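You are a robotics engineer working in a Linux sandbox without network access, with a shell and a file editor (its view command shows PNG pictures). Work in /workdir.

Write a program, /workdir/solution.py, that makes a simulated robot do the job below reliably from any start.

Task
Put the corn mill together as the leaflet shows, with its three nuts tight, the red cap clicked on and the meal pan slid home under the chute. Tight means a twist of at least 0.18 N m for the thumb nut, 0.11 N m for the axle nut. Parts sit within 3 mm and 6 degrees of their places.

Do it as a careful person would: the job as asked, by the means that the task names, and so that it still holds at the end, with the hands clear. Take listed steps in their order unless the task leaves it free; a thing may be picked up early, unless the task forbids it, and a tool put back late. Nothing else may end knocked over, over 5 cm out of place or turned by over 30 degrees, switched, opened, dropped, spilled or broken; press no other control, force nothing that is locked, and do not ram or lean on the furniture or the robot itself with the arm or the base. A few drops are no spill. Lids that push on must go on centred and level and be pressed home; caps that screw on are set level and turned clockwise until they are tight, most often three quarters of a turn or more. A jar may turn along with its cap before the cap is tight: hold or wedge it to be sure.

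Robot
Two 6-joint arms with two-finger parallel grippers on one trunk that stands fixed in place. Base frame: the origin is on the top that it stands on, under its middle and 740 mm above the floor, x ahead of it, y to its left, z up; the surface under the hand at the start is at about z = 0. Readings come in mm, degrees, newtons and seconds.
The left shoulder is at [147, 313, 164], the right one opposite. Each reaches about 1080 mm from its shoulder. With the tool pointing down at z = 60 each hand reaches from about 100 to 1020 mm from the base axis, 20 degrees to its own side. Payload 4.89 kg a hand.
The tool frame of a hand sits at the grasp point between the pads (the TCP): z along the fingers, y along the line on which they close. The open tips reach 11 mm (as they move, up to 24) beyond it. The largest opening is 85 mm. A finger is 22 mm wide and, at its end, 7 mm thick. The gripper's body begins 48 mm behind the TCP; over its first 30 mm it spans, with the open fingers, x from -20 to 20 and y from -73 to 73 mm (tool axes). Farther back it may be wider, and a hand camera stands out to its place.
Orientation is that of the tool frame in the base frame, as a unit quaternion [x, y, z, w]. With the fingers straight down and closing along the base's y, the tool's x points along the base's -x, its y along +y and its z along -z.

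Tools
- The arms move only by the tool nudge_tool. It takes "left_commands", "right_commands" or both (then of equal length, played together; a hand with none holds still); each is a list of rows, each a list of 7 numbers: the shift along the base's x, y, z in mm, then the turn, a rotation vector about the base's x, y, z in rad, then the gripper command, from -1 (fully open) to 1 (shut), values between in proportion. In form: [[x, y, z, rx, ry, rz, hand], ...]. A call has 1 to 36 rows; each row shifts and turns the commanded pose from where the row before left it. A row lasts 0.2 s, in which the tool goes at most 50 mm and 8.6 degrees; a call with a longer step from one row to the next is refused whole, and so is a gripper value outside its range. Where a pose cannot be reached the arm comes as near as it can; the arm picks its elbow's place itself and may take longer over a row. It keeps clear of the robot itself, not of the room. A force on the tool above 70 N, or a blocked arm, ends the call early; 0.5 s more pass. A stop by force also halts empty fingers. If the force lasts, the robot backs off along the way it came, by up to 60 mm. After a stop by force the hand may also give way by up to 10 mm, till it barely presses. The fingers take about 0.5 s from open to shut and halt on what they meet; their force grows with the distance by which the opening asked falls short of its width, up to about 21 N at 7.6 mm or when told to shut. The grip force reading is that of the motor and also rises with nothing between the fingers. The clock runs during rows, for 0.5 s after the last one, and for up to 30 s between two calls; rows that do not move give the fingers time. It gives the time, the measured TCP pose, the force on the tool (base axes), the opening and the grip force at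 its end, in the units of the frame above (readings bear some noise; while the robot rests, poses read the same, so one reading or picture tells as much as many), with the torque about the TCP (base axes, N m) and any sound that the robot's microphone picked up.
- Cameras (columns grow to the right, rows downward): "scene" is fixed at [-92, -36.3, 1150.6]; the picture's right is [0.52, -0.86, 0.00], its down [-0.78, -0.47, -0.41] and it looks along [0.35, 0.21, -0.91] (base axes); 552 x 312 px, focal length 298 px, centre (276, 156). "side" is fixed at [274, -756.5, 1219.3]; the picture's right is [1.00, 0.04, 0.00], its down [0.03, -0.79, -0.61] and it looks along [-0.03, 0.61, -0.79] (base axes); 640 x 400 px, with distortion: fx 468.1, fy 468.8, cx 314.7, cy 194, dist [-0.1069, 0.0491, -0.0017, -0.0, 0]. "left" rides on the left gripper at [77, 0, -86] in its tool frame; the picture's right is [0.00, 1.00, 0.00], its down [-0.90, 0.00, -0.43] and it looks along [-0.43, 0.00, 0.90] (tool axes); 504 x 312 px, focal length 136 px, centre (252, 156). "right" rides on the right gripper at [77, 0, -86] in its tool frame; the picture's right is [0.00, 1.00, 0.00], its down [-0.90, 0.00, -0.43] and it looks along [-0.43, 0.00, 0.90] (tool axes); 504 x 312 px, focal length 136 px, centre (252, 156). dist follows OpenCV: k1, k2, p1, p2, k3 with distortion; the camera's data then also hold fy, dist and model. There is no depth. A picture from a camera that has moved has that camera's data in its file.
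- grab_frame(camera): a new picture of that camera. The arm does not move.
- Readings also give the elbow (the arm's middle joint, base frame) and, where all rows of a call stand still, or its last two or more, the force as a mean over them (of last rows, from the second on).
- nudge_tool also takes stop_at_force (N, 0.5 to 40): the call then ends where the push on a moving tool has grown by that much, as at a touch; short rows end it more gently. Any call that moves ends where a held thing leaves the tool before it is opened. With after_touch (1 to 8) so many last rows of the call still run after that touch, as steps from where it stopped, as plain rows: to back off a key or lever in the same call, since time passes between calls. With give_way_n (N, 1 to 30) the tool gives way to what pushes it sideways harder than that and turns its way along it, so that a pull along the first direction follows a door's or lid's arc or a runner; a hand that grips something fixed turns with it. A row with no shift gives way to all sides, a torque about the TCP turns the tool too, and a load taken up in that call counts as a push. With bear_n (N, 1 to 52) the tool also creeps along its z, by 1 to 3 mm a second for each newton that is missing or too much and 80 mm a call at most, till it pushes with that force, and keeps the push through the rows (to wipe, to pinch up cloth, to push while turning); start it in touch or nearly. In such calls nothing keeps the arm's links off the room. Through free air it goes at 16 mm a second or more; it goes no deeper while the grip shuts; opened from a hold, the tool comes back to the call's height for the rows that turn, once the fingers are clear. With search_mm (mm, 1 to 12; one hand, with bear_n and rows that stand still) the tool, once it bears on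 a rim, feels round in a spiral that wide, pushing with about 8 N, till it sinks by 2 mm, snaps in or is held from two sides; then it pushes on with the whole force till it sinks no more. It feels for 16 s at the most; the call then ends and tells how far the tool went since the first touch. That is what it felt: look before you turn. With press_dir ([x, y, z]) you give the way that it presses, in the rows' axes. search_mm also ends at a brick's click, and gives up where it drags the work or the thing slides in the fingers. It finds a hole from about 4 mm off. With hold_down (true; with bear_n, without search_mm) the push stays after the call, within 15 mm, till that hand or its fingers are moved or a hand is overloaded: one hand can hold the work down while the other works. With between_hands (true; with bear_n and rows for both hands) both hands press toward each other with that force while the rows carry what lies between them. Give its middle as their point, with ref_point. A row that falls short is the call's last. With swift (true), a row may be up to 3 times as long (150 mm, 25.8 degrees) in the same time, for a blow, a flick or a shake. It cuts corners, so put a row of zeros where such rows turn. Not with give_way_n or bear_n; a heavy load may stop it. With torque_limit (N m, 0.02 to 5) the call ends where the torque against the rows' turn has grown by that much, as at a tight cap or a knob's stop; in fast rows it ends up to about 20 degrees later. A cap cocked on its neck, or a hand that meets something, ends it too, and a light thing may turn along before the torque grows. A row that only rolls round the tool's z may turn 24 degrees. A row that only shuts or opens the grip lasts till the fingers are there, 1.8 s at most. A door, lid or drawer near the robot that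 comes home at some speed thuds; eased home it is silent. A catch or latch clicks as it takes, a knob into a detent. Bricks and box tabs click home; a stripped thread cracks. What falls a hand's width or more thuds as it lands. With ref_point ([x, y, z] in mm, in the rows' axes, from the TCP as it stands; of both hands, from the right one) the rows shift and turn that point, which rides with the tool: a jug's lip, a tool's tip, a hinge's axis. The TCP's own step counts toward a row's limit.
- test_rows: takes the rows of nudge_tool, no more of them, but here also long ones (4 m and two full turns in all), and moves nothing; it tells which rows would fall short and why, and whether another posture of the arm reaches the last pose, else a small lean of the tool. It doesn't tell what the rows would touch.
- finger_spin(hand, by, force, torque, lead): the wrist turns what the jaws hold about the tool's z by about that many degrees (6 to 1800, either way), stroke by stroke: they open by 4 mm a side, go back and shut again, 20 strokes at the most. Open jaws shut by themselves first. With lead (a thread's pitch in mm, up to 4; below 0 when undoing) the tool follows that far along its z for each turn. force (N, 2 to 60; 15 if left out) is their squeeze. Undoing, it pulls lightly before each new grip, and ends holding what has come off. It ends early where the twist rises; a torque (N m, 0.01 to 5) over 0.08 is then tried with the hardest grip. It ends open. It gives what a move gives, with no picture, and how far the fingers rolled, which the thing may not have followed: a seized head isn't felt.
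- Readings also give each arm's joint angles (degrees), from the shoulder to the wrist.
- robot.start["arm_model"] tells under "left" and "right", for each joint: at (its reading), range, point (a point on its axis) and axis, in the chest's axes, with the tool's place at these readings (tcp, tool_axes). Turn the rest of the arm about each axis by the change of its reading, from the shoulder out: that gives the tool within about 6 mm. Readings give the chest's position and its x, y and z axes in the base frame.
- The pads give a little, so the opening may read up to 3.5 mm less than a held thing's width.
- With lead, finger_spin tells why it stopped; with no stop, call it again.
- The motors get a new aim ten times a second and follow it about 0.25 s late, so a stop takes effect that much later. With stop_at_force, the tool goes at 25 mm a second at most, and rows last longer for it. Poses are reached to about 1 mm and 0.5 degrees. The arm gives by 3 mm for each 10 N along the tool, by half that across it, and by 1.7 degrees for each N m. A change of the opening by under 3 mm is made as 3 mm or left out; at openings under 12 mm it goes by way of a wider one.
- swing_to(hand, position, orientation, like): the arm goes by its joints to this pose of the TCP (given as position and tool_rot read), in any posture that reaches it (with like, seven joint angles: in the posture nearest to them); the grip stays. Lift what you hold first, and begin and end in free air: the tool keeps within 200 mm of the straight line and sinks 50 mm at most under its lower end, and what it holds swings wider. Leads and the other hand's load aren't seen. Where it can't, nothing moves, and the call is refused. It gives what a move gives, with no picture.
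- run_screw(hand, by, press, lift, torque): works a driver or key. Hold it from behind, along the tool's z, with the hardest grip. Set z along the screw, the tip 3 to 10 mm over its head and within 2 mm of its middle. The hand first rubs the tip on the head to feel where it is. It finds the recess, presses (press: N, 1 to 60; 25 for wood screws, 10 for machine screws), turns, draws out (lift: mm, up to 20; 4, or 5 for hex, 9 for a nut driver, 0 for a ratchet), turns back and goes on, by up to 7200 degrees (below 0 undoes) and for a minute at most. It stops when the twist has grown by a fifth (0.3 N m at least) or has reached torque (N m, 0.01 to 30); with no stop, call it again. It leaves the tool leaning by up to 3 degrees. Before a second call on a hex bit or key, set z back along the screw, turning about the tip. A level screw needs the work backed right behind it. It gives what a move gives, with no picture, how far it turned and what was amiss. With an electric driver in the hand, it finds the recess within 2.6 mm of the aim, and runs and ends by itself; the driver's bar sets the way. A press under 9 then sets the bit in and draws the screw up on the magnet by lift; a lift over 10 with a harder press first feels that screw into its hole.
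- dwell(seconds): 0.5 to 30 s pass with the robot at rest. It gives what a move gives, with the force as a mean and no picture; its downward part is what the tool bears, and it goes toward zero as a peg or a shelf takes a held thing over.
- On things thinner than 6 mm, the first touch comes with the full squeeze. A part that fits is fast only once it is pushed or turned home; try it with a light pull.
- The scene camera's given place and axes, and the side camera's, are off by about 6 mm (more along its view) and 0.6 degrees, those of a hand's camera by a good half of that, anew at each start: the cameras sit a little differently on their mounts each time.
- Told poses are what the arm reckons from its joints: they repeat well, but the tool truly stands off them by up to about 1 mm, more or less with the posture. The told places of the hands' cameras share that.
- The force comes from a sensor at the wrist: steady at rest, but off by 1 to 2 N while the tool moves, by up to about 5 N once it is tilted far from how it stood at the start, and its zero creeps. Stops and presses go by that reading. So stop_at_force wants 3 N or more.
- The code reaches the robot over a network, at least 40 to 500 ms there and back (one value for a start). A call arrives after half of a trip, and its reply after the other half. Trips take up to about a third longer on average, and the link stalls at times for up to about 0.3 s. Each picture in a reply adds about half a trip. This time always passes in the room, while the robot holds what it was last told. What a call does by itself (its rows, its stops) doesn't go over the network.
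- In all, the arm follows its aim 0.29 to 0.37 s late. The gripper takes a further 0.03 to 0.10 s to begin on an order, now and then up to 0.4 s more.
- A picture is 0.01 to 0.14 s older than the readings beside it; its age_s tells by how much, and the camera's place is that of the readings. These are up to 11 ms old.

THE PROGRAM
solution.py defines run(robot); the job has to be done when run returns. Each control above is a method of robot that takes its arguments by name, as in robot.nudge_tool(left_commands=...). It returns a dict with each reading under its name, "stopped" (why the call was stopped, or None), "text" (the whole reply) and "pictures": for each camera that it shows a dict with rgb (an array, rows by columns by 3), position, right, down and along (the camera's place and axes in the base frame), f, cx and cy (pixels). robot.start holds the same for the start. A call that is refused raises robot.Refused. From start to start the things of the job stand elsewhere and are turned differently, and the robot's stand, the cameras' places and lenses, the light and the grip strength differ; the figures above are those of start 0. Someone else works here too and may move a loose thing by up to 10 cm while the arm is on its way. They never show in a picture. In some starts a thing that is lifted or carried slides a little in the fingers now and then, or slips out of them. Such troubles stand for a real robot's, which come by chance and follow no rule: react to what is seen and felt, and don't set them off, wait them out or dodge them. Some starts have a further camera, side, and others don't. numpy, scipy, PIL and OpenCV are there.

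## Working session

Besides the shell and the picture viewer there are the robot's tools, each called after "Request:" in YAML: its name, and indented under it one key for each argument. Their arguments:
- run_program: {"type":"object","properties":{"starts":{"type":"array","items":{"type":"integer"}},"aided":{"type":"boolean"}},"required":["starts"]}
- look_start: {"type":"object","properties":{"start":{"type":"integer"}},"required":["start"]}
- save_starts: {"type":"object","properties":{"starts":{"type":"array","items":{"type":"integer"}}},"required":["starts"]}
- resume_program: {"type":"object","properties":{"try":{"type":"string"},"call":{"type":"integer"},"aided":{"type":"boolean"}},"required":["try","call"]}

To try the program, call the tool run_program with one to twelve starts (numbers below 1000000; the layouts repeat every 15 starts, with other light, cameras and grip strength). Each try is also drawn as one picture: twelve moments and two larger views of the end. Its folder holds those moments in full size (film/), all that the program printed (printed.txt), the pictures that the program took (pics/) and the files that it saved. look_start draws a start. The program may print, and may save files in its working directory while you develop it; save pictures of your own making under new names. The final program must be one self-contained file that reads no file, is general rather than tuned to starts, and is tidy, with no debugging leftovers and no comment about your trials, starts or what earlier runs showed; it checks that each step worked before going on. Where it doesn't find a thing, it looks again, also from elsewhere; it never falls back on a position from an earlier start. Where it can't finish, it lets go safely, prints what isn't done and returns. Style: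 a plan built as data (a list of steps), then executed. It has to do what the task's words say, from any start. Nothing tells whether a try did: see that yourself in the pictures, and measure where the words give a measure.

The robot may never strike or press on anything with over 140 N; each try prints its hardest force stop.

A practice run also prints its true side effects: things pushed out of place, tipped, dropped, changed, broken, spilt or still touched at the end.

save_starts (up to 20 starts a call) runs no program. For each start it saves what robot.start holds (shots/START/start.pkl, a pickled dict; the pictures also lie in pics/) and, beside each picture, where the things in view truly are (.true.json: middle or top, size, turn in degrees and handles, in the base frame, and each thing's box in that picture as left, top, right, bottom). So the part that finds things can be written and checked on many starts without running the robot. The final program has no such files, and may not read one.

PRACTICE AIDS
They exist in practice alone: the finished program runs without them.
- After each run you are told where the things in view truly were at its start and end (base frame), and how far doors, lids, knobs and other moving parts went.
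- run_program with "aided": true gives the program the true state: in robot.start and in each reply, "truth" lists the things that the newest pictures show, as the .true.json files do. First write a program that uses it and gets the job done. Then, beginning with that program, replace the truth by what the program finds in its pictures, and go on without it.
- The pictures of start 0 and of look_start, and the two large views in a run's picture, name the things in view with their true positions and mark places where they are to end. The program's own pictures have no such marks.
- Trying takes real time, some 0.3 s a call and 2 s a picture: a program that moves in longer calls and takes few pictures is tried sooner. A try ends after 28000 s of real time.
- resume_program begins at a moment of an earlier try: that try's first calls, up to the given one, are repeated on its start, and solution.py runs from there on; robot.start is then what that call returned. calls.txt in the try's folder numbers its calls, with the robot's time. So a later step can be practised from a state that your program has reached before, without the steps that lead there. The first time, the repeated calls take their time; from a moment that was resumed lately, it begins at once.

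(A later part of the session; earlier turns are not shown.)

View /workdir/v/w21.png

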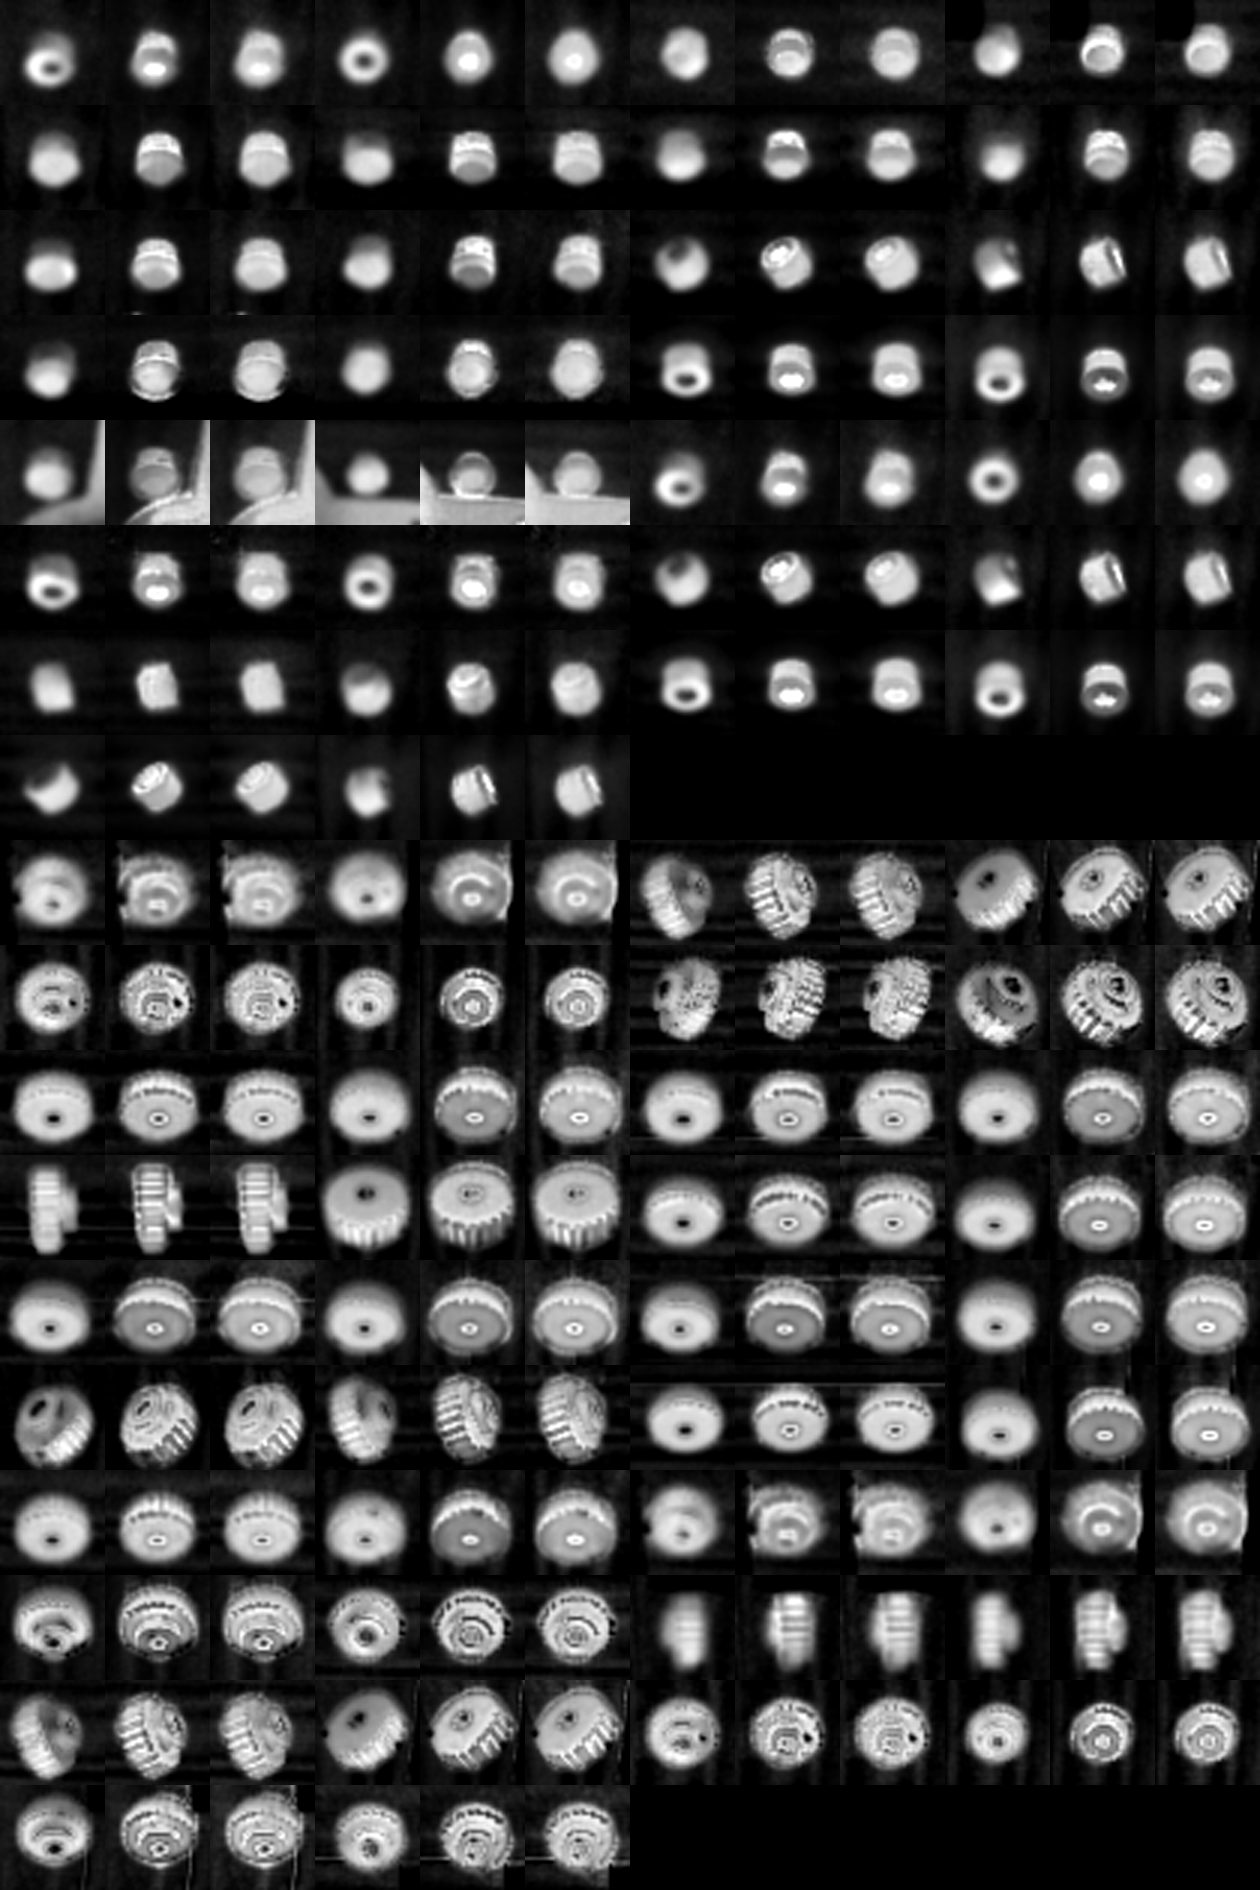

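```bash
cd /workdir && ls && wc -l src/* && cat src/10_geometry.py src/20_parts.py
```

```text
a.txt
b.txt
ba0.py
build.py
cal018.pkl
d1.py
dev
devlib.py
e1.py
ed.py
efit.py
kin.py
lay.py
m0.txt
m1.txt
millfit.pkl
millfit.py
mills.pkl
mk.py
mk2.sh
mkstate.py
mock.py
partfit.py
pics
pr.py
pr2.py
pr3.py
pr4.py
pr5.py
pr6.py
pr7.py
pr8.py
runs
selfan.py
selffit.py
shots
solution.py
src
src_ctx3
src_ctx4
src_ctx5
src_ctx6
src_ctx7a
src_ctx7b
src_ctx8a
src_ctx9a
start0
t1.py
t2.py
t3.py
t4.py
t5.py
t6.py
t7.py
t8.py
t_kin.py
tools.py
u1.py
u2.py
v
vt.py
w1.py
w10.py
w11.py
w12.py
w13.py
w14.py
w15.py
w16.py
w17.py
w18.py
w19.py
w2.py
w20.py
w21.py
w3.py
w4.py
w5.py
w6.py
w7.py
w8.py
w9.py
  125 src/10_geometry.py
  216 src/20_parts.py
  241 src/30_arm.py
  121 src/32_grasp.py
  288 src/35_vision.py
   93 src/40_robot.py
  274 src/50_cell.py
  256 src/60_carry.py
  266 src/70_fit.py
   84 src/80_plan.py
 1964 total
"""Puts the corn mill together in the order of its leaflet.

The hand cameras are calibrated on the mill's fixed body. Every part is then looked for,
measured from close by, gripped, measured again in the fingers and fitted by feel, and each
step is checked before the next begins. Lengths are in mm, angles in degrees, poses are
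4 x 4 matrices in the robot's base frame.
"""
import itertools
from dataclasses import dataclass, field, replace

import cv2
import numpy as np
from scipy.spatial.transform import Rotation


class Setback(Exception):
    """A step went wrong in a way that another attempt may put right."""


class Stuck(Exception):
    """The job cannot go on."""


# ---------------------------------------------------------------- geometry

UP = np.array([0.0, 0.0, 1.0])


def pose(at=(0, 0, 0), yaw=0.0, pitch=0.0):
    """The frame at a point, turned about z and then about its own y."""
    (cy, cp), (sy, sp) = np.cos(np.radians([yaw, pitch])), np.sin(np.radians([yaw, pitch]))
    return np.array([[cy * cp, -sy, cy * sp, at[0]], [sy * cp, cy, sy * sp, at[1]],
                     [-sp, 0, cp, at[2]], [0, 0, 0, 1.0]])


def small_pose(six):
    """The frame given by a shift and a rotation vector in degrees."""
    frame = pose(six[:3])
    frame[:3, :3] = cv2.Rodrigues(np.radians(np.array(six[3:6], float)))[0]
    return frame


def inverse(frame):
    return np.linalg.inv(frame)


def carry(frame, points):
    return np.asarray(points, float) @ frame[:3, :3].T + frame[:3, 3]


def shifted(frame, by):
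    return pose(by) @ frame


def raised(frame, by):
    return shifted(frame, (0, 0, by))


def yaw_of(frame):
    return np.degrees(np.arctan2(-frame[0, 1], frame[1, 1]))


def lean_of(frame):
    """The angle between the frame's z and straight up."""
    return np.degrees(np.arccos(np.clip(frame[2, 2], -1, 1)))


def wrap(angle, period=360.0):
    return (angle + period / 2) % period - period / 2


def length(vectors):
    return np.sqrt((np.asarray(vectors) ** 2).sum(-1))


def unit(vectors):
    return vectors / np.maximum(length(vectors), 1e-9)[..., None]


def gap(a, b):
    """The level distance between two frames."""
    return float(length(a[:2, 3] - b[:2, 3]))


def turn_between(a, b):
    """The rotation vector (rad, base axes) that takes frame a to frame b."""
    return Rotation.from_matrix(b[:3, :3] @ a[:3, :3].T).as_rotvec()


def line(a, b, step, turn=8.0):
    """Evenly spaced poses after a, up to and including b."""
    shift, spin = b[:3, 3] - a[:3, 3], turn_between(a, b)
    count = int(np.ceil(max(length(shift) / step, np.degrees(length(spin)) / turn, 1)))
    share = np.arange(1, count + 1)[:, None] / count
    frames = np.tile(np.eye(4), (count, 1, 1))
    frames[:, :3, :3] = Rotation.from_rotvec(share * spin).as_matrix() @ a[:3, :3]
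    frames[:, :3, 3] = a[:3, 3] + share * shift
    return frames


def drum(radius, z0, z1, at=(0, 0), top=None, wall=np.inf):
    """An upright cylinder, cone or tube, in the form that depth_off takes."""
    return (*at, 0, 0, radius, radius if top is None else top, z0, z1, wall)


def block(x0, x1, y0, y1, z0, z1):
    """An upright box, in the form that depth_off takes."""
    return ((x0 + x1) / 2, (y0 + y1) / 2, abs(x1 - x0) / 2, abs(y1 - y0) / 2, 0, 0, z0, z1, np.inf)


def depth_off(solids, points):
    """The signed distance of points from the nearest of the solids."""
    x, y, half_x, half_y, r0, r1, z0, z1, wall = np.array(solids, float).T
    px, py, pz = (points[..., k, None] for k in range(3))
    dx, dy = abs(px - x) - half_x, abs(py - y) - half_y
    radius = r0 + (r1 - r0) * np.clip((pz - z0) / (z1 - z0), 0, 1)
    side = np.hypot(np.maximum(dx, 0), np.maximum(dy, 0)) + np.minimum(np.maximum(dx, dy), 0) - radius
    side, end = np.maximum(side, -side - wall), np.maximum(z0 - pz, pz - z1)
    return (np.hypot(np.maximum(side, 0), np.maximum(end, 0)) + np.minimum(np.maximum(side, end), 0)).min(-1)


def off_segment(points, a, b):
    along = b - a
    share = np.clip(((points - a) * along).sum(-1) / (along * along).sum(-1), 0, 1)
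    return length(points - a - share[..., None] * along)


# ---------------------------------------------------------------- how things look

# Weights on red, green and blue (with the table at 1, 1, 1) under which a colour stands out by about 1.
# WOOD tells lit wood from shadow and is blind to the grain; NOT_BLACK is the same for all but the darkest shades.
TINTS = np.array([[-2.2, 3.05, -0.85], [1.85, -2.6, 0.75], [0, 1.8, -1.8], [0, -2.4, 2.4],
                  [-0.65, -0.65, -0.65], [0.65, 0.65, 0.65], [2.2, 0, -0.93], [1.0, 1.0, 0]], np.float32)
TINT_RANGES = [(0, 1), (0, 1), (0, 1), (0, 1), (-1.95, 0.05), (0, 2), (0.8, 1.6), (0.4, 1.5)]
GREEN, RED, YELLOW, PALE, DARK, LIGHT, WOOD, NOT_BLACK = range(8)
FAR_SIDE, ALL_ROUND, NEAR_SIDE = -1, 0, 1


def edge_rows(points, normals, z, tint, shows):
    """Level edge points as rows (x, y, z, normal x, normal y, tint, side on which the edge shows)."""
    ones = np.ones((len(points), 1))
    return np.hstack([points, z * ones, normals * ones, tint * ones, shows * ones])


def circle(radius, z, tint, shows=FAR_SIDE, at=(0, 0), arc=(0, 360)):
    """A round edge; a negative radius makes it the rim of a hole."""
    count = int(np.clip(abs(radius) * np.radians(arc[1] - arc[0]) / 2.5, 16, 60))
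    angles = np.radians(np.linspace(*arc, 2 * count + 1)[1::2])
    normals = np.stack([np.cos(angles), np.sin(angles)], -1)
    return edge_rows(at + abs(radius) * normals, np.sign(radius) * normals, z, tint, shows)


def sides(corners, z, tint, shows=FAR_SIDE, trim=2.0):
    """The straight edges between corners, with the face on their left."""
    rows = []
    for a, b in zip(np.array(corners, float), np.array(corners[1:], float)):
        along, count = unit(b - a), int(np.clip(length(b - a) / 3, 7, 40))
        rows.append(edge_rows(np.linspace(a + trim * along, b - trim * along, count), (along[1], -along[0]), z, tint, shows))
    return np.vstack(rows)


def oblong(x0, x1, y0, y1):
    return [(x0, y0), (x1, y0), (x1, y1), (x0, y1), (x0, y0)]


def round_hole(radius, z, at=(0, 0)):
    return circle(-radius, z, LIGHT, ALL_ROUND, at)


def square_hole(z, half=8.0):
    return sides(oblong(-half, half, -half, half)[::-1], z, LIGHT, ALL_ROUND)


def band(x0, x1, half, z, tint, shows=ALL_ROUND):
    """The two long edges of a bar that lies along x."""
    return np.vstack([sides(ends, z, tint, shows, trim=1.2) for ends in ([(x0, -half), (x1, -half)], [(x1, half), (x0, half)])])


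def outline(solids, bore, way):
    """Points and normals along the outline of a round part and the mouths of its bore, as seen from one way."""
    aside, rows = unit(np.cross(UP, way + 1e-6)), []
    for *_, r0, r1, z0, z1, _ in solids:
        for sign in (1, -1):
            ends = np.array([[*(sign * radius * aside + z * UP), *(sign * aside)] for radius, z in ((r0, z0), (r1, z1))])
            rows += [np.linspace(*ends, 2 * int((z1 - z0) / 2.5) + 1)[1::2], rim(r0, z0, sign * way), rim(r1, z1, sign * way)]
    rows = np.vstack(rows)
    rays = (rows[:, :3] + 0.4 * rows[:, 3:])[:, None] + np.arange(-30, 30, 0.7)[:, None] * way
    mouths = [rim(-radius, z, -np.sign(way[2]) * way) for radius, z in bore if way[2] * (z - 1) > 0 and abs(way[2]) > 0.35]
    return np.vstack([rows[depth_off(solids, rays).min(1) > 0.25], *mouths])


def rim(radius, z, way):
    points = circle(radius, z, LIGHT)
    return np.c_[points[:, :3], unit(np.cross(way, np.cross(UP, points[:, 3:5] @ np.eye(2, 3))))]


def ears(start, z, tint):
    return np.vstack([sides(way * np.array([(start, -14), (102, -14), (102, 14), (start, 14)]), z, tint) for way in (1, -1)])


# ---------------------------------------------------------------- the mill and its parts

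@dataclass
class Hold:
    """How a part is gripped: its width there, the height of the finger tips, and the choices of (x, yaw) on it."""
    width: float
    low: float
    spots: tuple = tuple((0, yaw) for yaw in range(0, 360, 15))


@dataclass(eq=False)
class Kind:
    """A sort of thing. Its origin lies at its foot; it looks the same every period degrees, 0 if it is round.

    A part that has fallen over is a kind of its own: it becomes another, whose pose in it is given, by a quarter turn.
    """
    name: str
    period: float
    hold: Hold
    solids: list
    edges: list
    count: int = 1
    becomes: "Kind" = None
    turn: np.ndarray = None
    shape: "Turned" = None

    def __post_init__(self):
        self.edges, self.part = np.vstack(self.edges), self.becomes.part if self.becomes else self
        self.upright = self.turn @ self.becomes.upright if self.becomes else pose()
        x, y, half_x, half_y, r0, r1, _, z1, _ = np.array(self.solids, float).T
        self.height = z1.max()
        self.radius = (np.hypot(abs(x) + half_x, abs(y) + half_y) + np.maximum(r0, r1)).max()
        self.extent = np.hypot(self.radius, self.height)
        grid = np.mgrid[-108:109:12, -48:49:12, 4:self.height:8].reshape(3, -1).T
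        inside = grid[depth_off([(*solid[:-1], np.inf) for solid in self.solids], grid) < 1]
        self.balls = np.c_[inside, np.full(len(inside), 7.0)]


@dataclass(eq=False)
class Thing:
    """Something seen: how well it matched, how far it may lie from where it was seen, and whether it may have toppled."""
    kind: Kind
    pose: np.ndarray
    match: float = 1.0
    doubt: float = 1.0
    upset: bool = False


STUD_SPAN = 88.0
MILL = Kind("mill", 360, None,
            [block(-112, 55, -75, 75, 0, 10), drum(30, 10, 50), drum(46.5, 50, 63), drum(46.5, 63, 81, wall=7),
             block(-69, -40, -14, 14, 50, 69), drum(4, 63, 186), *(block(-14, 14, way * 42, way * 102, 64, 80) for way in (1, -1)),
             *(drum(3, 80, 116, (0, way * STUD_SPAN)) for way in (1, -1))],
            [sides(oblong(-111.5, 54.5, -74.5, 74.5), 10, GREEN, trim=4),
             *(sides(way * np.array([(13.5, 50), (13.5, 101.3), (-13.5, 101.3), (-13.5, 50)]), 80, GREEN) for way in (1, -1)),
             circle(46.5, 81, GREEN, arc=(-65, 65)), circle(-39.7, 81, LIGHT, ALL_ROUND)])
LEAFLET = Kind("leaflet", 360, None,
               [block(15 * step, 193 - 6 * step, -211, 211, 29.5 * step, 29.5 * (step + 1)) for step in range(9)],
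               [sides([(14, 210), (0, 210), (0, -210), (14, -210)], 0, PALE, ALL_ROUND)])
PAN = Kind("meal pan", 180, Hold(56, 14, ((-18, 0), (18, 180), (-12, 0), (12, 180), (0, 0), (0, 180))), [block(-33, 33, -28, 28, 0, 32)],
           [sides(oblong(-33, 33, -28, 28), 32, PALE, ALL_ROUND, trim=9)])
THRUST_RING = Kind("thrust ring", 0, Hold(28, 1.5), [drum(14, 0, 8)],
                   [circle(13.9, 7.5, YELLOW), round_hole(4.3, 8.3), circle(13.4, 0.7, YELLOW, NEAR_SIDE)])
SLEEVE = Kind("square drive sleeve", 90, Hold(16, 60, ((0, 0), (0, 90), (0, 180), (0, 270))),
              [drum(15, 0, 3), block(-8, 8, -8, 8, 0, 100)],
              [sides(oblong(-8, 8, -8, 8), 100, PALE, ALL_ROUND), round_hole(4.3, 100), circle(15.1, 3, PALE)])
CONE = Kind("cone burr", 90, Hold(52, 1.5), [drum(26, 0, 24, top=17)],
            [circle(25.5, 1.5, DARK, ALL_ROUND), square_hole(24)])
WORM = Kind("feed worm", 90, Hold(35, 22), [drum(17.5, 0, 38)], [circle(18.1, 36.8, PALE), square_hole(38)])
BURR_RING = Kind("burr ring", 180, Hold(28, 1.5, ((-62, 0), (62, 180))),
                 [drum(47, 0, 12), block(-102, 102, -14, 14, 0, 12)],
                 [circle(47, 12, PALE, arc=(22, 158)), circle(47, 12, PALE, arc=(202, 338)), ears(48, 12, PALE),
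                  circle(-23, 12, PALE, ALL_ROUND), *(round_hole(3.7, 12, (way * STUD_SPAN, 0)) for way in (1, -1))])
HOPPER = Kind("corn hopper", 180, Hold(28, 0.8, ((-78, 0), (78, 180))),
              [drum(30, 0, 25, top=39), drum(39, 25, 55, top=50, wall=4), block(-102, 102, -14, 14, 0, 5)],
              [circle(49.7, 55, RED), ears(55, 5, RED),
               *(sides([(way * 102, -way * 14), (way * 102, way * 14)], 0.5, RED, NEAR_SIDE) for way in (1, -1))])
SPACER = Kind("stud spacer", 0, Hold(20, 1.5), [drum(10, 0, 8)],
              [circle(10, 7.5, DARK), round_hole(3.6, 8), circle(9.8, 0.7, DARK, NEAR_SIDE)], count=2)
THUMB_NUT = Kind("thumb nut", 0, Hold(28, 5), [drum(14, 0, 15)],
                 [circle(13.6, 14.3, YELLOW), round_hole(2.9, 15.2), circle(12.9, 6, YELLOW, NEAR_SIDE)], count=2)
COLLAR = Kind("spacing collar", 90, Hold(32, 5), [drum(16, 0, 16)], [circle(16, 16, PALE), square_hole(16)])
PIN_SPAN = 100.0
CRANK = Kind("mill crank", 360, Hold(34, 6, ((0, 0), (0, 180))),
             [drum(17, 0, 20), drum(19, 0, 21, (-60, 0)), block(-60, 100, -8, 8, 0, 9), drum(12.5, 0, 9, (PIN_SPAN, 0)),
              drum(4.5, 9, 58.5, (PIN_SPAN, 0))],
             [circle(16.7, 20, GREEN, arc=(35, 145)), circle(16.7, 20, GREEN, arc=(215, 325)), square_hole(20),
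              circle(18.5, 20.5, GREEN, at=(-60, 0), arc=(35, 325)), circle(12.5, 9, GREEN, at=(PIN_SPAN, 0), arc=(-130, 130)),
              sides([(22, -8), (88, -8)], 9, GREEN), sides([(88, 8), (22, 8)], 9, GREEN)])
AXLE_NUT = Kind("axle nut", 0, Hold(34, 5), [drum(17, 0, 20)], [circle(16.1, 19.4, DARK), circle(16.4, 1, DARK, NEAR_SIDE)])
GRIP = Kind("crank grip", 0, Hold(27, 20), [drum(13.5, 0, 40)], [circle(-3.5, 40, NOT_BLACK, ALL_ROUND)])
CAP = Kind("grip cap", 0, Hold(18, 3), [drum(9, 0, 11), drum(7, 11, 14)], [circle(9, 11, RED), circle(8.5, 0.5, RED, NEAR_SIDE)])
PARTS = [HOPPER, BURR_RING, CRANK, PAN, CONE, WORM, COLLAR, SLEEVE, AXLE_NUT, THUMB_NUT, THRUST_RING, SPACER, CAP, GRIP]


@dataclass
class Turned:
    """A round part's exact shape: its drums, the (radius, height) of the mouths of its bore, and its colour."""
    solids: list
    bore: list
    tint: int

    def edges(self, frame, eye):
        """Its edges as seen from the eye, when it lies in that frame."""
        rows = outline(self.solids, self.bore, unit(carry(inverse(frame), eye) - np.ptp(np.array(self.solids)[:, 6:8]) / 2 * UP))
        return edge_rows(carry(frame, rows[:, :3])[:, :2], unit(rows[:, 3:] @ frame[:2, :3].T), carry(frame, rows[:, :3])[:, 2:], self.tint, ALL_ROUND)


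def toppled(name, period, grip_at, solid, becomes, turn, shape):
    upright = turn @ becomes.upright
    edges = shape.edges(upright, (0, 1, 1e3))
    edges[:, 2] = np.round(edges[:, 2] / 4.5) * 4.5
    return Kind(name, period, Hold(becomes.hold.width, 1.5, ((grip_at, 0), (grip_at, 180))), [solid], [edges], becomes=becomes, turn=turn, shape=shape)


def lying(kind, period, grip_at, shape):
    """A round part that lies on its side, with its foot toward -x."""
    half, radius = kind.height / 2, kind.hold.width / 2
    return toppled(f"fallen {kind.name}", period, grip_at, block(-half, half, -radius, radius, 0, 2 * radius), kind, pose((-half, 0, radius), pitch=90), shape)


def upturned(fallen, grip_at):
    """A round part that stands on its head, and is laid on its side first."""
    height, radius = fallen.part.height, fallen.hold.width / 2
    return toppled(f"upturned {fallen.part.name}", 30, grip_at, drum(radius, 0, height), fallen, pose((-radius, 0, height / 2), pitch=90), fallen.shape)


FALLEN_SLEEVE = Kind("fallen sleeve", 360, Hold(16, 2.5, tuple((x, yaw) for x in (0, -20, 20) for yaw in (0, 180))),
                     [block(-50, 50, -8, 8, 0, 21), block(-50, -47, -13, 13, 0, 29)],
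                     [*(band(x, x + 32, 8, 18.4 - 0.07 * x, PALE) for x in (-46, -14, 18)), sides([(50, -8), (50, 8)], 16, PALE, ALL_ROUND),
                      sides([(-48.7, 12), (-48.7, -12)], 27, PALE, ALL_ROUND, trim=0),
                      *(sides([(-45.7, y), (-45.7, y + 4)], 24, PALE, ALL_ROUND, trim=0) for y in (-14, 10))],
                     becomes=SLEEVE, turn=pose((-50, 0, 15), pitch=94))
FALLEN_WORM = lying(WORM, 180, 0, Turned([drum(15.5, 0, 38)], [], PALE))
FALLEN_GRIP = lying(GRIP, 180, 0, Turned([drum(11.7, 0, 13, top=13.5), drum(13.5, 13, 27), drum(13.5, 27, 40, top=11.7)], [], WOOD))
FALLEN_NUT = lying(THUMB_NUT, 360, 4, Turned([drum(8, 0, 6), drum(13.6, 6, 15)], [(3, 0), (3, 15)], YELLOW))
FALLEN_CAP = lying(CAP, 360, 2, Turned([drum(9, 0, 11), drum(9, 11, 14, top=6)], [(4.3, 0)], RED))
UPTURNED_NUT, UPTURNED_CAP = upturned(FALLEN_NUT, -3), upturned(FALLEN_CAP, 1.5)
FALLEN = [FALLEN_SLEEVE, FALLEN_WORM, FALLEN_GRIP, FALLEN_NUT, FALLEN_CAP, UPTURNED_NUT, UPTURNED_CAP]
TOPPLING = {kind.part for kind in FALLEN}
LOOKALIKE = {THRUST_RING: THUMB_NUT, THUMB_NUT: THRUST_RING, WORM: COLLAR, COLLAR: WORM}
```

```bash
cd /workdir && cat src/35_vision.py
```

```text
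# ---------------------------------------------------------------- pictures

def free_run(eye, rays, balls):
    """How far each ray runs before it meets one of the balls."""
    centres = balls[:, :3] - eye
    along = rays @ centres.T
    inside = along ** 2 - (centres ** 2).sum(1) + balls[:, 3] ** 2
    return np.where((inside > 0) & (along > 0), along - np.sqrt(abs(inside)), np.inf).min(-1)


def tinted(colours, tint):
    low, high = TINT_RANGES[tint]
    return np.clip(colours @ TINTS[tint], low, high) - low


class View:
    """A hand camera's picture with its colours balanced on the wood."""

    def __init__(self, picture, camera, body, fingers):
        self.camera, self.told = camera, pose(picture["position"])
        self.told[:3, :3] = Rotation.from_matrix(np.array([picture[axis] for axis in ("right", "down", "along")]).T).as_matrix()
        self.lens = np.array([[picture["f"], 0, picture["cx"] - 0.5], [0, picture["f"], picture["cy"] - 0.5], [0, 0, 1]])
        rgb = np.asarray(picture["rgb"], np.float32)
        red, green, blue = np.moveaxis(rgb, -1, 0)
        wood = (red > 1.03 * green) & (red < 1.4 * green) & (green > 1.12 * blue) & (green < 2 * blue) & (green > 60)
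        level = np.median(rgb[wood], 0) if wood.sum() > 500 else np.array([185, 155, 110])
        self.image = cv2.GaussianBlur((rgb / level).astype(np.float32), (0, 0), 0.5)
        height, width = red.shape
        columns, rows = np.meshgrid(np.arange(1.5, width, 4), np.arange(1.5, height, 4))
        rays = unit(np.stack([columns, rows, 1 + 0 * rows], -1) @ inverse(self.lens).T @ self.frame[:3, :3].T)
        free = np.where(np.isfinite(free_run(self.eye, rays, fingers)), 0, free_run(self.eye, rays, body))
        self.steepness = cv2.resize(np.maximum(-rays[..., 2], 0).astype(np.float32), (width, height))
        self.free = cv2.resize(free, (width, height), interpolation=cv2.INTER_NEAREST)
        self.free[[0, 1, -2, -1]] = self.free[:, [0, 1, -2, -1]] = 0

    @property
    def frame(self):
        return self.told @ self.camera.correction

    @property
    def eye(self):
        return self.frame[:3, 3]

    @property
    def bare(self):
        """Where the picture has the colour of the table."""
        red, green, blue = np.moveaxis(self.image, -1, 0)
        return (abs(red - green) < 0.13 * green) & (abs(blue - green) < 0.2 * green) & (green > 0.6)

    def project(self, points):
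        rays = carry(inverse(self.frame), points) @ self.lens.T
        return rays[..., :2] / np.maximum(rays[..., 2:], 1.0)

    def shows(self, points):
        pixels = np.clip(self.project(points) + 0.5, 0, np.array(self.free.shape[::-1]) - 1).astype(int)
        return self.free[pixels[..., 1], pixels[..., 0]] > length(points - self.eye)

    def colours(self, pixels):
        return cv2.remap(self.image, pixels.astype(np.float32), None, cv2.INTER_CUBIC, borderMode=cv2.BORDER_REPLICATE)


@dataclass
class Camera:
    """How a hand camera really sits, relative to where it is told to be."""
    correction: np.ndarray = field(default_factory=pose)


def hidden(points, eye, things):
    """Which points lie behind one of the things."""
    behind = np.zeros(len(points), bool)
    for thing in things:
        if off_segment(thing.pose[:3, 3], points.mean(0), eye) < thing.kind.extent + np.ptp(points, axis=0).max():
            steps = points[:, None] + unit(eye - points)[:, None] * np.geomspace(4, 200, 28)[:, None]
            behind |= (depth_off(thing.kind.solids, carry(inverse(thing.pose), steps)) < -0.7).any(1)
    return behind


# ---------------------------------------------------------------- fitting a shape to its edges

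EDGE_TRUST = 200.0
CAMERA_FREEDOM = (3, 3, 5, 0.35, 0.35, 0.35)


class EdgeSight:
    """The edge points of a thing that one view shows, and where it shows them."""

    def __init__(self, view, thing, others=()):
        kind = thing.kind
        edges = kind.shape.edges(kind.upright, carry(inverse(thing.pose), view.eye)) if kind.shape else kind.edges
        points = carry(thing.pose, edges[:, :3])
        facing = (unit(view.eye - points) * (edges[:, 3:5] @ thing.pose[:3, :2].T)).sum(1)
        showing = view.shows(points) & ((edges[:, 6] == ALL_ROUND) | (edges[:, 6] * (facing - 0.05) > 0))
        if showing.any():
            showing[showing] = ~hidden(points[showing], view.eye, others if kind.becomes else [thing, *others])
        self.view, self.edges, self.share = view, edges[showing], showing.mean()

    def measure(self, frame, reach):
        """The points, how far (px) the picture's edge lies outside each, its contrast, and px per mm of a point's shift."""
        view, points = self.view, carry(frame, self.edges[:, :3])
        normals = self.edges[:, 3:5] @ frame[:3, :2].T
        pixels = view.project(points)
        slopes = (view.project(points[:, None] + 0.01 * np.eye(3)) - pixels[:, None]) / 0.01
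        along = unit(np.einsum("nk,nkj->nj", np.cross(frame[:3, 2], normals), slopes))
        across = along[:, ::-1] * [1, -1]
        across *= np.sign(np.einsum("nk,nkj,nj->n", normals, slopes, across))[:, None]
        offsets = np.arange(-reach - 1, reach + 1.01, 0.25)
        colours, tints = view.colours(pixels[:, None] + offsets[:, None] * across[:, None]), self.edges[:, 5].astype(int)
        profile = np.where(tints[:, None] == NOT_BLACK, tinted(colours, NOT_BLACK), np.einsum("nsc,nc->ns", colours, TINTS[tints]))
        drop, offsets = profile[:, :-6] - profile[:, 6:], offsets[3:-3]
        peaked = (drop[:, 1:-1] >= drop[:, :-2]) & (drop[:, 1:-1] > drop[:, 2:])
        best = 1 + np.argmax(peaked * drop[:, 1:-1] * np.exp(-0.5 * (offsets[1:-1] / reach) ** 2), 1)
        before, peak, after = (drop[np.arange(len(best)), best + k] for k in (-1, 0, 1))
        offset = offsets[best] + np.clip(0.125 * (after - before) / np.maximum(2 * peak - before - after, 1e-6), -0.25, 0.25)
        contrast = np.clip((peak - 0.06) / 0.3, 0, 1) * peaked[np.arange(len(best)), best - 1]
        return points, offset, contrast, np.einsum("nkj,nj->nk", slopes, across)


def sensitivity(frame, points, gains):
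    """Pixels per mm and per degree, for shifts and turns of points about a frame's own axes."""
    gains = gains @ frame[:3, :3]
    return np.hstack([gains, np.radians(np.cross(carry(inverse(frame), points), gains))])


def fit(thing, views, freedom, others=(), reach=3.0, pivot=None, camera=None):
    """The thing moved onto its edges in the views, with how well it then matches.

    freedom gives the likely shifts and turns along the axes of the pivot frame (its own by default).
    With a camera, that camera's correction is fitted along with it.
    """
    pivot = thing.pose if pivot is None else pivot
    spread = np.array([*freedom, *(CAMERA_FREEDOM if camera else ())], float) + 1e-3
    change, placed = np.zeros(len(spread)), thing
    if camera:
        change[6:] = [*camera.correction[:3, 3], *np.degrees(turn_between(pose(), camera.correction))]
    for turn, width in enumerate((reach, reach, (reach + 1.25) / 2, 1.5, 1.25, 1.25)):
        if turn in (0, 3):
            sights = [sight for sight in (EdgeSight(view, placed, others) for view in views) if len(sight.edges)]
            if not sights:
                return replace(thing, match=0.0)
        normal, pull, agreement = np.diag(spread ** -2), -change / spread ** 2, []
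        for sight in sights:
            points, offset, contrast, gains = sight.measure(placed.pose, round(width * 4) / 4)
            rows = sensitivity(pivot, points, gains)
            if camera:
                rows = np.hstack([rows, -sensitivity(sight.view.frame, points, gains)])
            weight = contrast / (1 + (offset / (0.35 * width)) ** 2) ** 2 * EDGE_TRUST / max(len(points), 30)
            normal, pull = normal + rows.T @ (rows * weight[:, None]), pull + rows.T @ (weight * offset)
            agreement.append(contrast * np.exp(-(offset / 0.7) ** 2))
        change += np.linalg.solve(normal, pull)
        placed = replace(thing, pose=pivot @ small_pose(change) @ inverse(pivot) @ thing.pose)
        if camera:
            camera.correction = small_pose(change[6:])
    agreement = np.concatenate(agreement)
    one_view = np.where(thing.kind.edges[:, 6] == ALL_ROUND, 1, 0.5).sum()
    return replace(placed, match=agreement.sum() / max(len(agreement), one_view))


def standing(kind, shift=8.0, turn=8.0, rise=0.0):
    """The freedom of a thing that stands level."""
    return shift, shift, rise, 0, 0, turn if kind.period else 0


# ---------------------------------------------------------------- finding things on the table

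IN_REACH = np.array([[-200.0, -900], [800, 900]])
FOUND = 0.3
FEET = [drum(76, 0, 100, (60, 420)), drum(76, 0, 100, (60, -420)), *STAND]


def around(frames, reach, table=IN_REACH):
    """The oblong piece of the table round some frames."""
    places = np.array([frame[:2, 3] for frame in frames])
    return np.clip([places.min(0) - reach, places.max(0) + reach], *table)


class Map:
    """The views laid over one another on level planes, on a grid of the table."""

    def __init__(self, views, cell, blockers=(), area=IN_REACH):
        self.views, self.cell, self.layers, self.corner = views, cell, {}, area[0]
        self.size = tuple(np.ceil((area[1] - area[0]) / cell).astype(int))
        self.weights = []
        for view in views:
            clear = cv2.erode(np.isinf(view.free).astype(np.uint8), np.ones((13, 13)))
            for corners in (corners for thing in blockers for corners in outlines(thing)):
                cv2.fillConvexPoly(clear, cv2.convexHull(np.clip(view.project(corners), -3e3, 3e3).astype(np.int32)), 0)
            self.weights.append(clear * view.steepness ** 8 * np.float32(300 / max(view.eye[2], 200)) ** 2)
        columns, rows = np.meshgrid(*map(np.arange, self.size))
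        ground = np.dstack([self.corner[0] + cell * columns, self.corner[1] + cell * rows, 5 + 0 * rows])
        self.free = depth_off(FEET, ground) > 12
        for thing in blockers:
            self.free &= depth_off(thing.kind.solids[:1], carry(inverse(thing.pose), ground)) > 6

    def overlay(self, z, amounts):
        """The mean at that height of an amount that is given for each view's pixels, and where it is seen at all."""
        total = np.zeros((*self.size[::-1], 2), np.float32)
        grid = np.array([[self.cell, 0, self.corner[0]], [0, self.cell, self.corner[1]], [0, 0, z], [0, 0, 1]])
        for view, weight, amount in zip(self.views, self.weights, amounts):
            total += cv2.warpPerspective(np.dstack([amount * weight, weight]).astype(np.float32),
                                         view.lens @ inverse(view.frame)[:3] @ grid, self.size, flags=cv2.INTER_LINEAR | cv2.WARP_INVERSE_MAP)
        seen = total[..., 1] > 0.01
        return np.where(seen, total[..., 0] / (total[..., 1] + 1e-9), 0), seen

    def layer(self, z, tint):
        if (z, tint) not in self.layers:
            self.layers[z, tint] = self.overlay(z, (tinted(view.image, tint) for view in self.views))
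        return self.layers[z, tint]

    def table_top(self):
        """The lower and the upper corner of the largest stretch of bare wood, well inside its edges."""
        bare, _ = self.overlay(0, (view.bare for view in self.views))
        wide = cv2.morphologyEx((bare > 0.6).astype(np.uint8), cv2.MORPH_OPEN, np.ones((int(30 / self.cell),) * 2))
        x, y, width, height, _ = max(cv2.connectedComponentsWithStats(wide)[2][1:], key=lambda patch: patch[cv2.CC_STAT_AREA])
        return self.corner + self.cell * np.array([[x, y], [x + width, y + height]]) + [[40], [-40]]

    def candidates(self, kind, count):
        """The poses at which the kind's edges fit best."""
        edges = kind.edges[kind.edges[:, 6] != NEAR_SIDE]
        span = length(edges[:, :2]).max()
        inset, half = np.clip(span / 25, 2.6, 6), int(span / self.cell) + 5
        best, best_yaw = np.full(self.size[::-1], -1.0), np.zeros(self.size[::-1])
        for yaw in np.arange(0, kind.period or 1, min(np.degrees(1.6 * inset / span), 15)):
            turned, scores = pose(yaw=yaw)[:2, :2].T, []
            for z, tint in np.unique(edges[:, [2, 5]], axis=0):
                group = edges[(edges[:, 2] == z) & (edges[:, 5] == tint)]
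                amount, seen = self.layer(z, int(tint))
                score = 0
                for way, unseen in ((1, 0), (-1, tinted(np.ones(3), int(tint)) + 0.3)):
                    kernel = np.zeros((2 * half + 1,) * 2, np.float32)
                    cells = np.round((group[:, :2] - way * inset * group[:, 3:5]) @ turned / self.cell).astype(int) + half
                    np.add.at(kernel, (cells[:, 1], cells[:, 0]), way / len(group))
                    score = score + cv2.filter2D(amount + np.float32(unseen) * ~seen, -1, kernel, borderType=cv2.BORDER_REPLICATE)
                scores.append(np.clip(score, 0, 1) ** (len(group) / len(edges)) if span < 60 else score * len(group) / len(edges))
            score = np.prod(scores, 0) if span < 60 else np.sum(scores, 0)
            best_yaw[score > best] = yaw
            best = np.maximum(best, score)
        best[~self.free] = -1
        found = []
        for _ in range(count):
            row, column = np.unravel_index(best.argmax(), best.shape)
            at = self.corner + self.cell * np.array([column, row])
            found.append(Thing(kind, pose((*at, 0), best_yaw[row, column]), best[row, column]))
            cv2.circle(best, (int(column), int(row)), int(max(span, 20) / self.cell), -1, -1)
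        return found


def outlines(thing):
    """For each of a thing's solids, points whose hull encloses it."""
    ring = np.stack([np.cos(np.arange(12) * np.pi / 6), np.sin(np.arange(12) * np.pi / 6)], -1)
    for x, y, half_x, half_y, r0, r1, z0, z1, _ in thing.kind.solids:
        rims = [np.c_[(x, y) + np.sign(ring.round(3)) * (half_x, half_y) + (r + 2) * ring, np.full(12, z)] for r, z in ((r0, z0), (r1, z1))]
        yield carry(thing.pose, np.vstack(rims))


def best_views(thing, views, count, others=()):
    """The views that show a thing largest and most from above."""
    middle, points = carry(thing.pose, (0, 0, thing.kind.height)), carry(thing.pose, thing.kind.edges[::5, :3])
    worth = [(view.shows(points) & ~hidden(points, view.eye, others)).mean() * unit(view.eye - middle)[2] ** 2
             / length(view.eye - middle) for view in views]
    return [views[k] for k in np.argsort(worth)[::-1][:count] if worth[k] > 0.3 * max(worth)]


def crowd(a, b):
    """Whether two things would have to share room."""
    if gap(a.pose, b.pose) > a.kind.radius + b.kind.radius:
        return False
    small, large = sorted((a, b), key=lambda thing: thing.kind.radius)
    ground = small.kind.balls[small.kind.balls[:, 2] < 5, :3] * [1, 1, 0.6]
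    return depth_off(large.kind.solids, carry(inverse(large.pose) @ small.pose, ground)).min() < 1


def spot_parts(views, wanted, known, area, fallen=False):
    """The best matches for a list of kinds, in the room that the known things leave; with fallen, also for them lying."""
    table, guesses = Map(views, 2.0, known, area), []
    for kind in [*dict.fromkeys(wanted), *(kind for kind in FALLEN if fallen and kind.part in wanted)]:
        candidates = table.candidates(kind, kind.count + (2 if kind.radius > 40 else 6))
        for guess, yaw in itertools.product(candidates, range(0, kind.period, 90) if kind.becomes else [0]):
            if guess.match > 0.05:
                turned = replace(guess, pose=guess.pose @ pose(yaw=yaw), upset=fallen and guess.kind.part in TOPPLING)
                guesses.append(fit(turned, best_views(guess, views, 4, known), standing(kind), known, reach=2))
    found, wanted = [], [kind.part for kind in wanted]
    for guess in sorted(guesses, key=lambda guess: -guess.match - 0.1 * (guess.kind.part.radius > 40)):
        if guess.match > FOUND and guess.kind.part in wanted and not any(crowd(guess, thing) for thing in [*found, *known]):
            found.append(guess)
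            wanted.remove(guess.kind.part)
    return found
```

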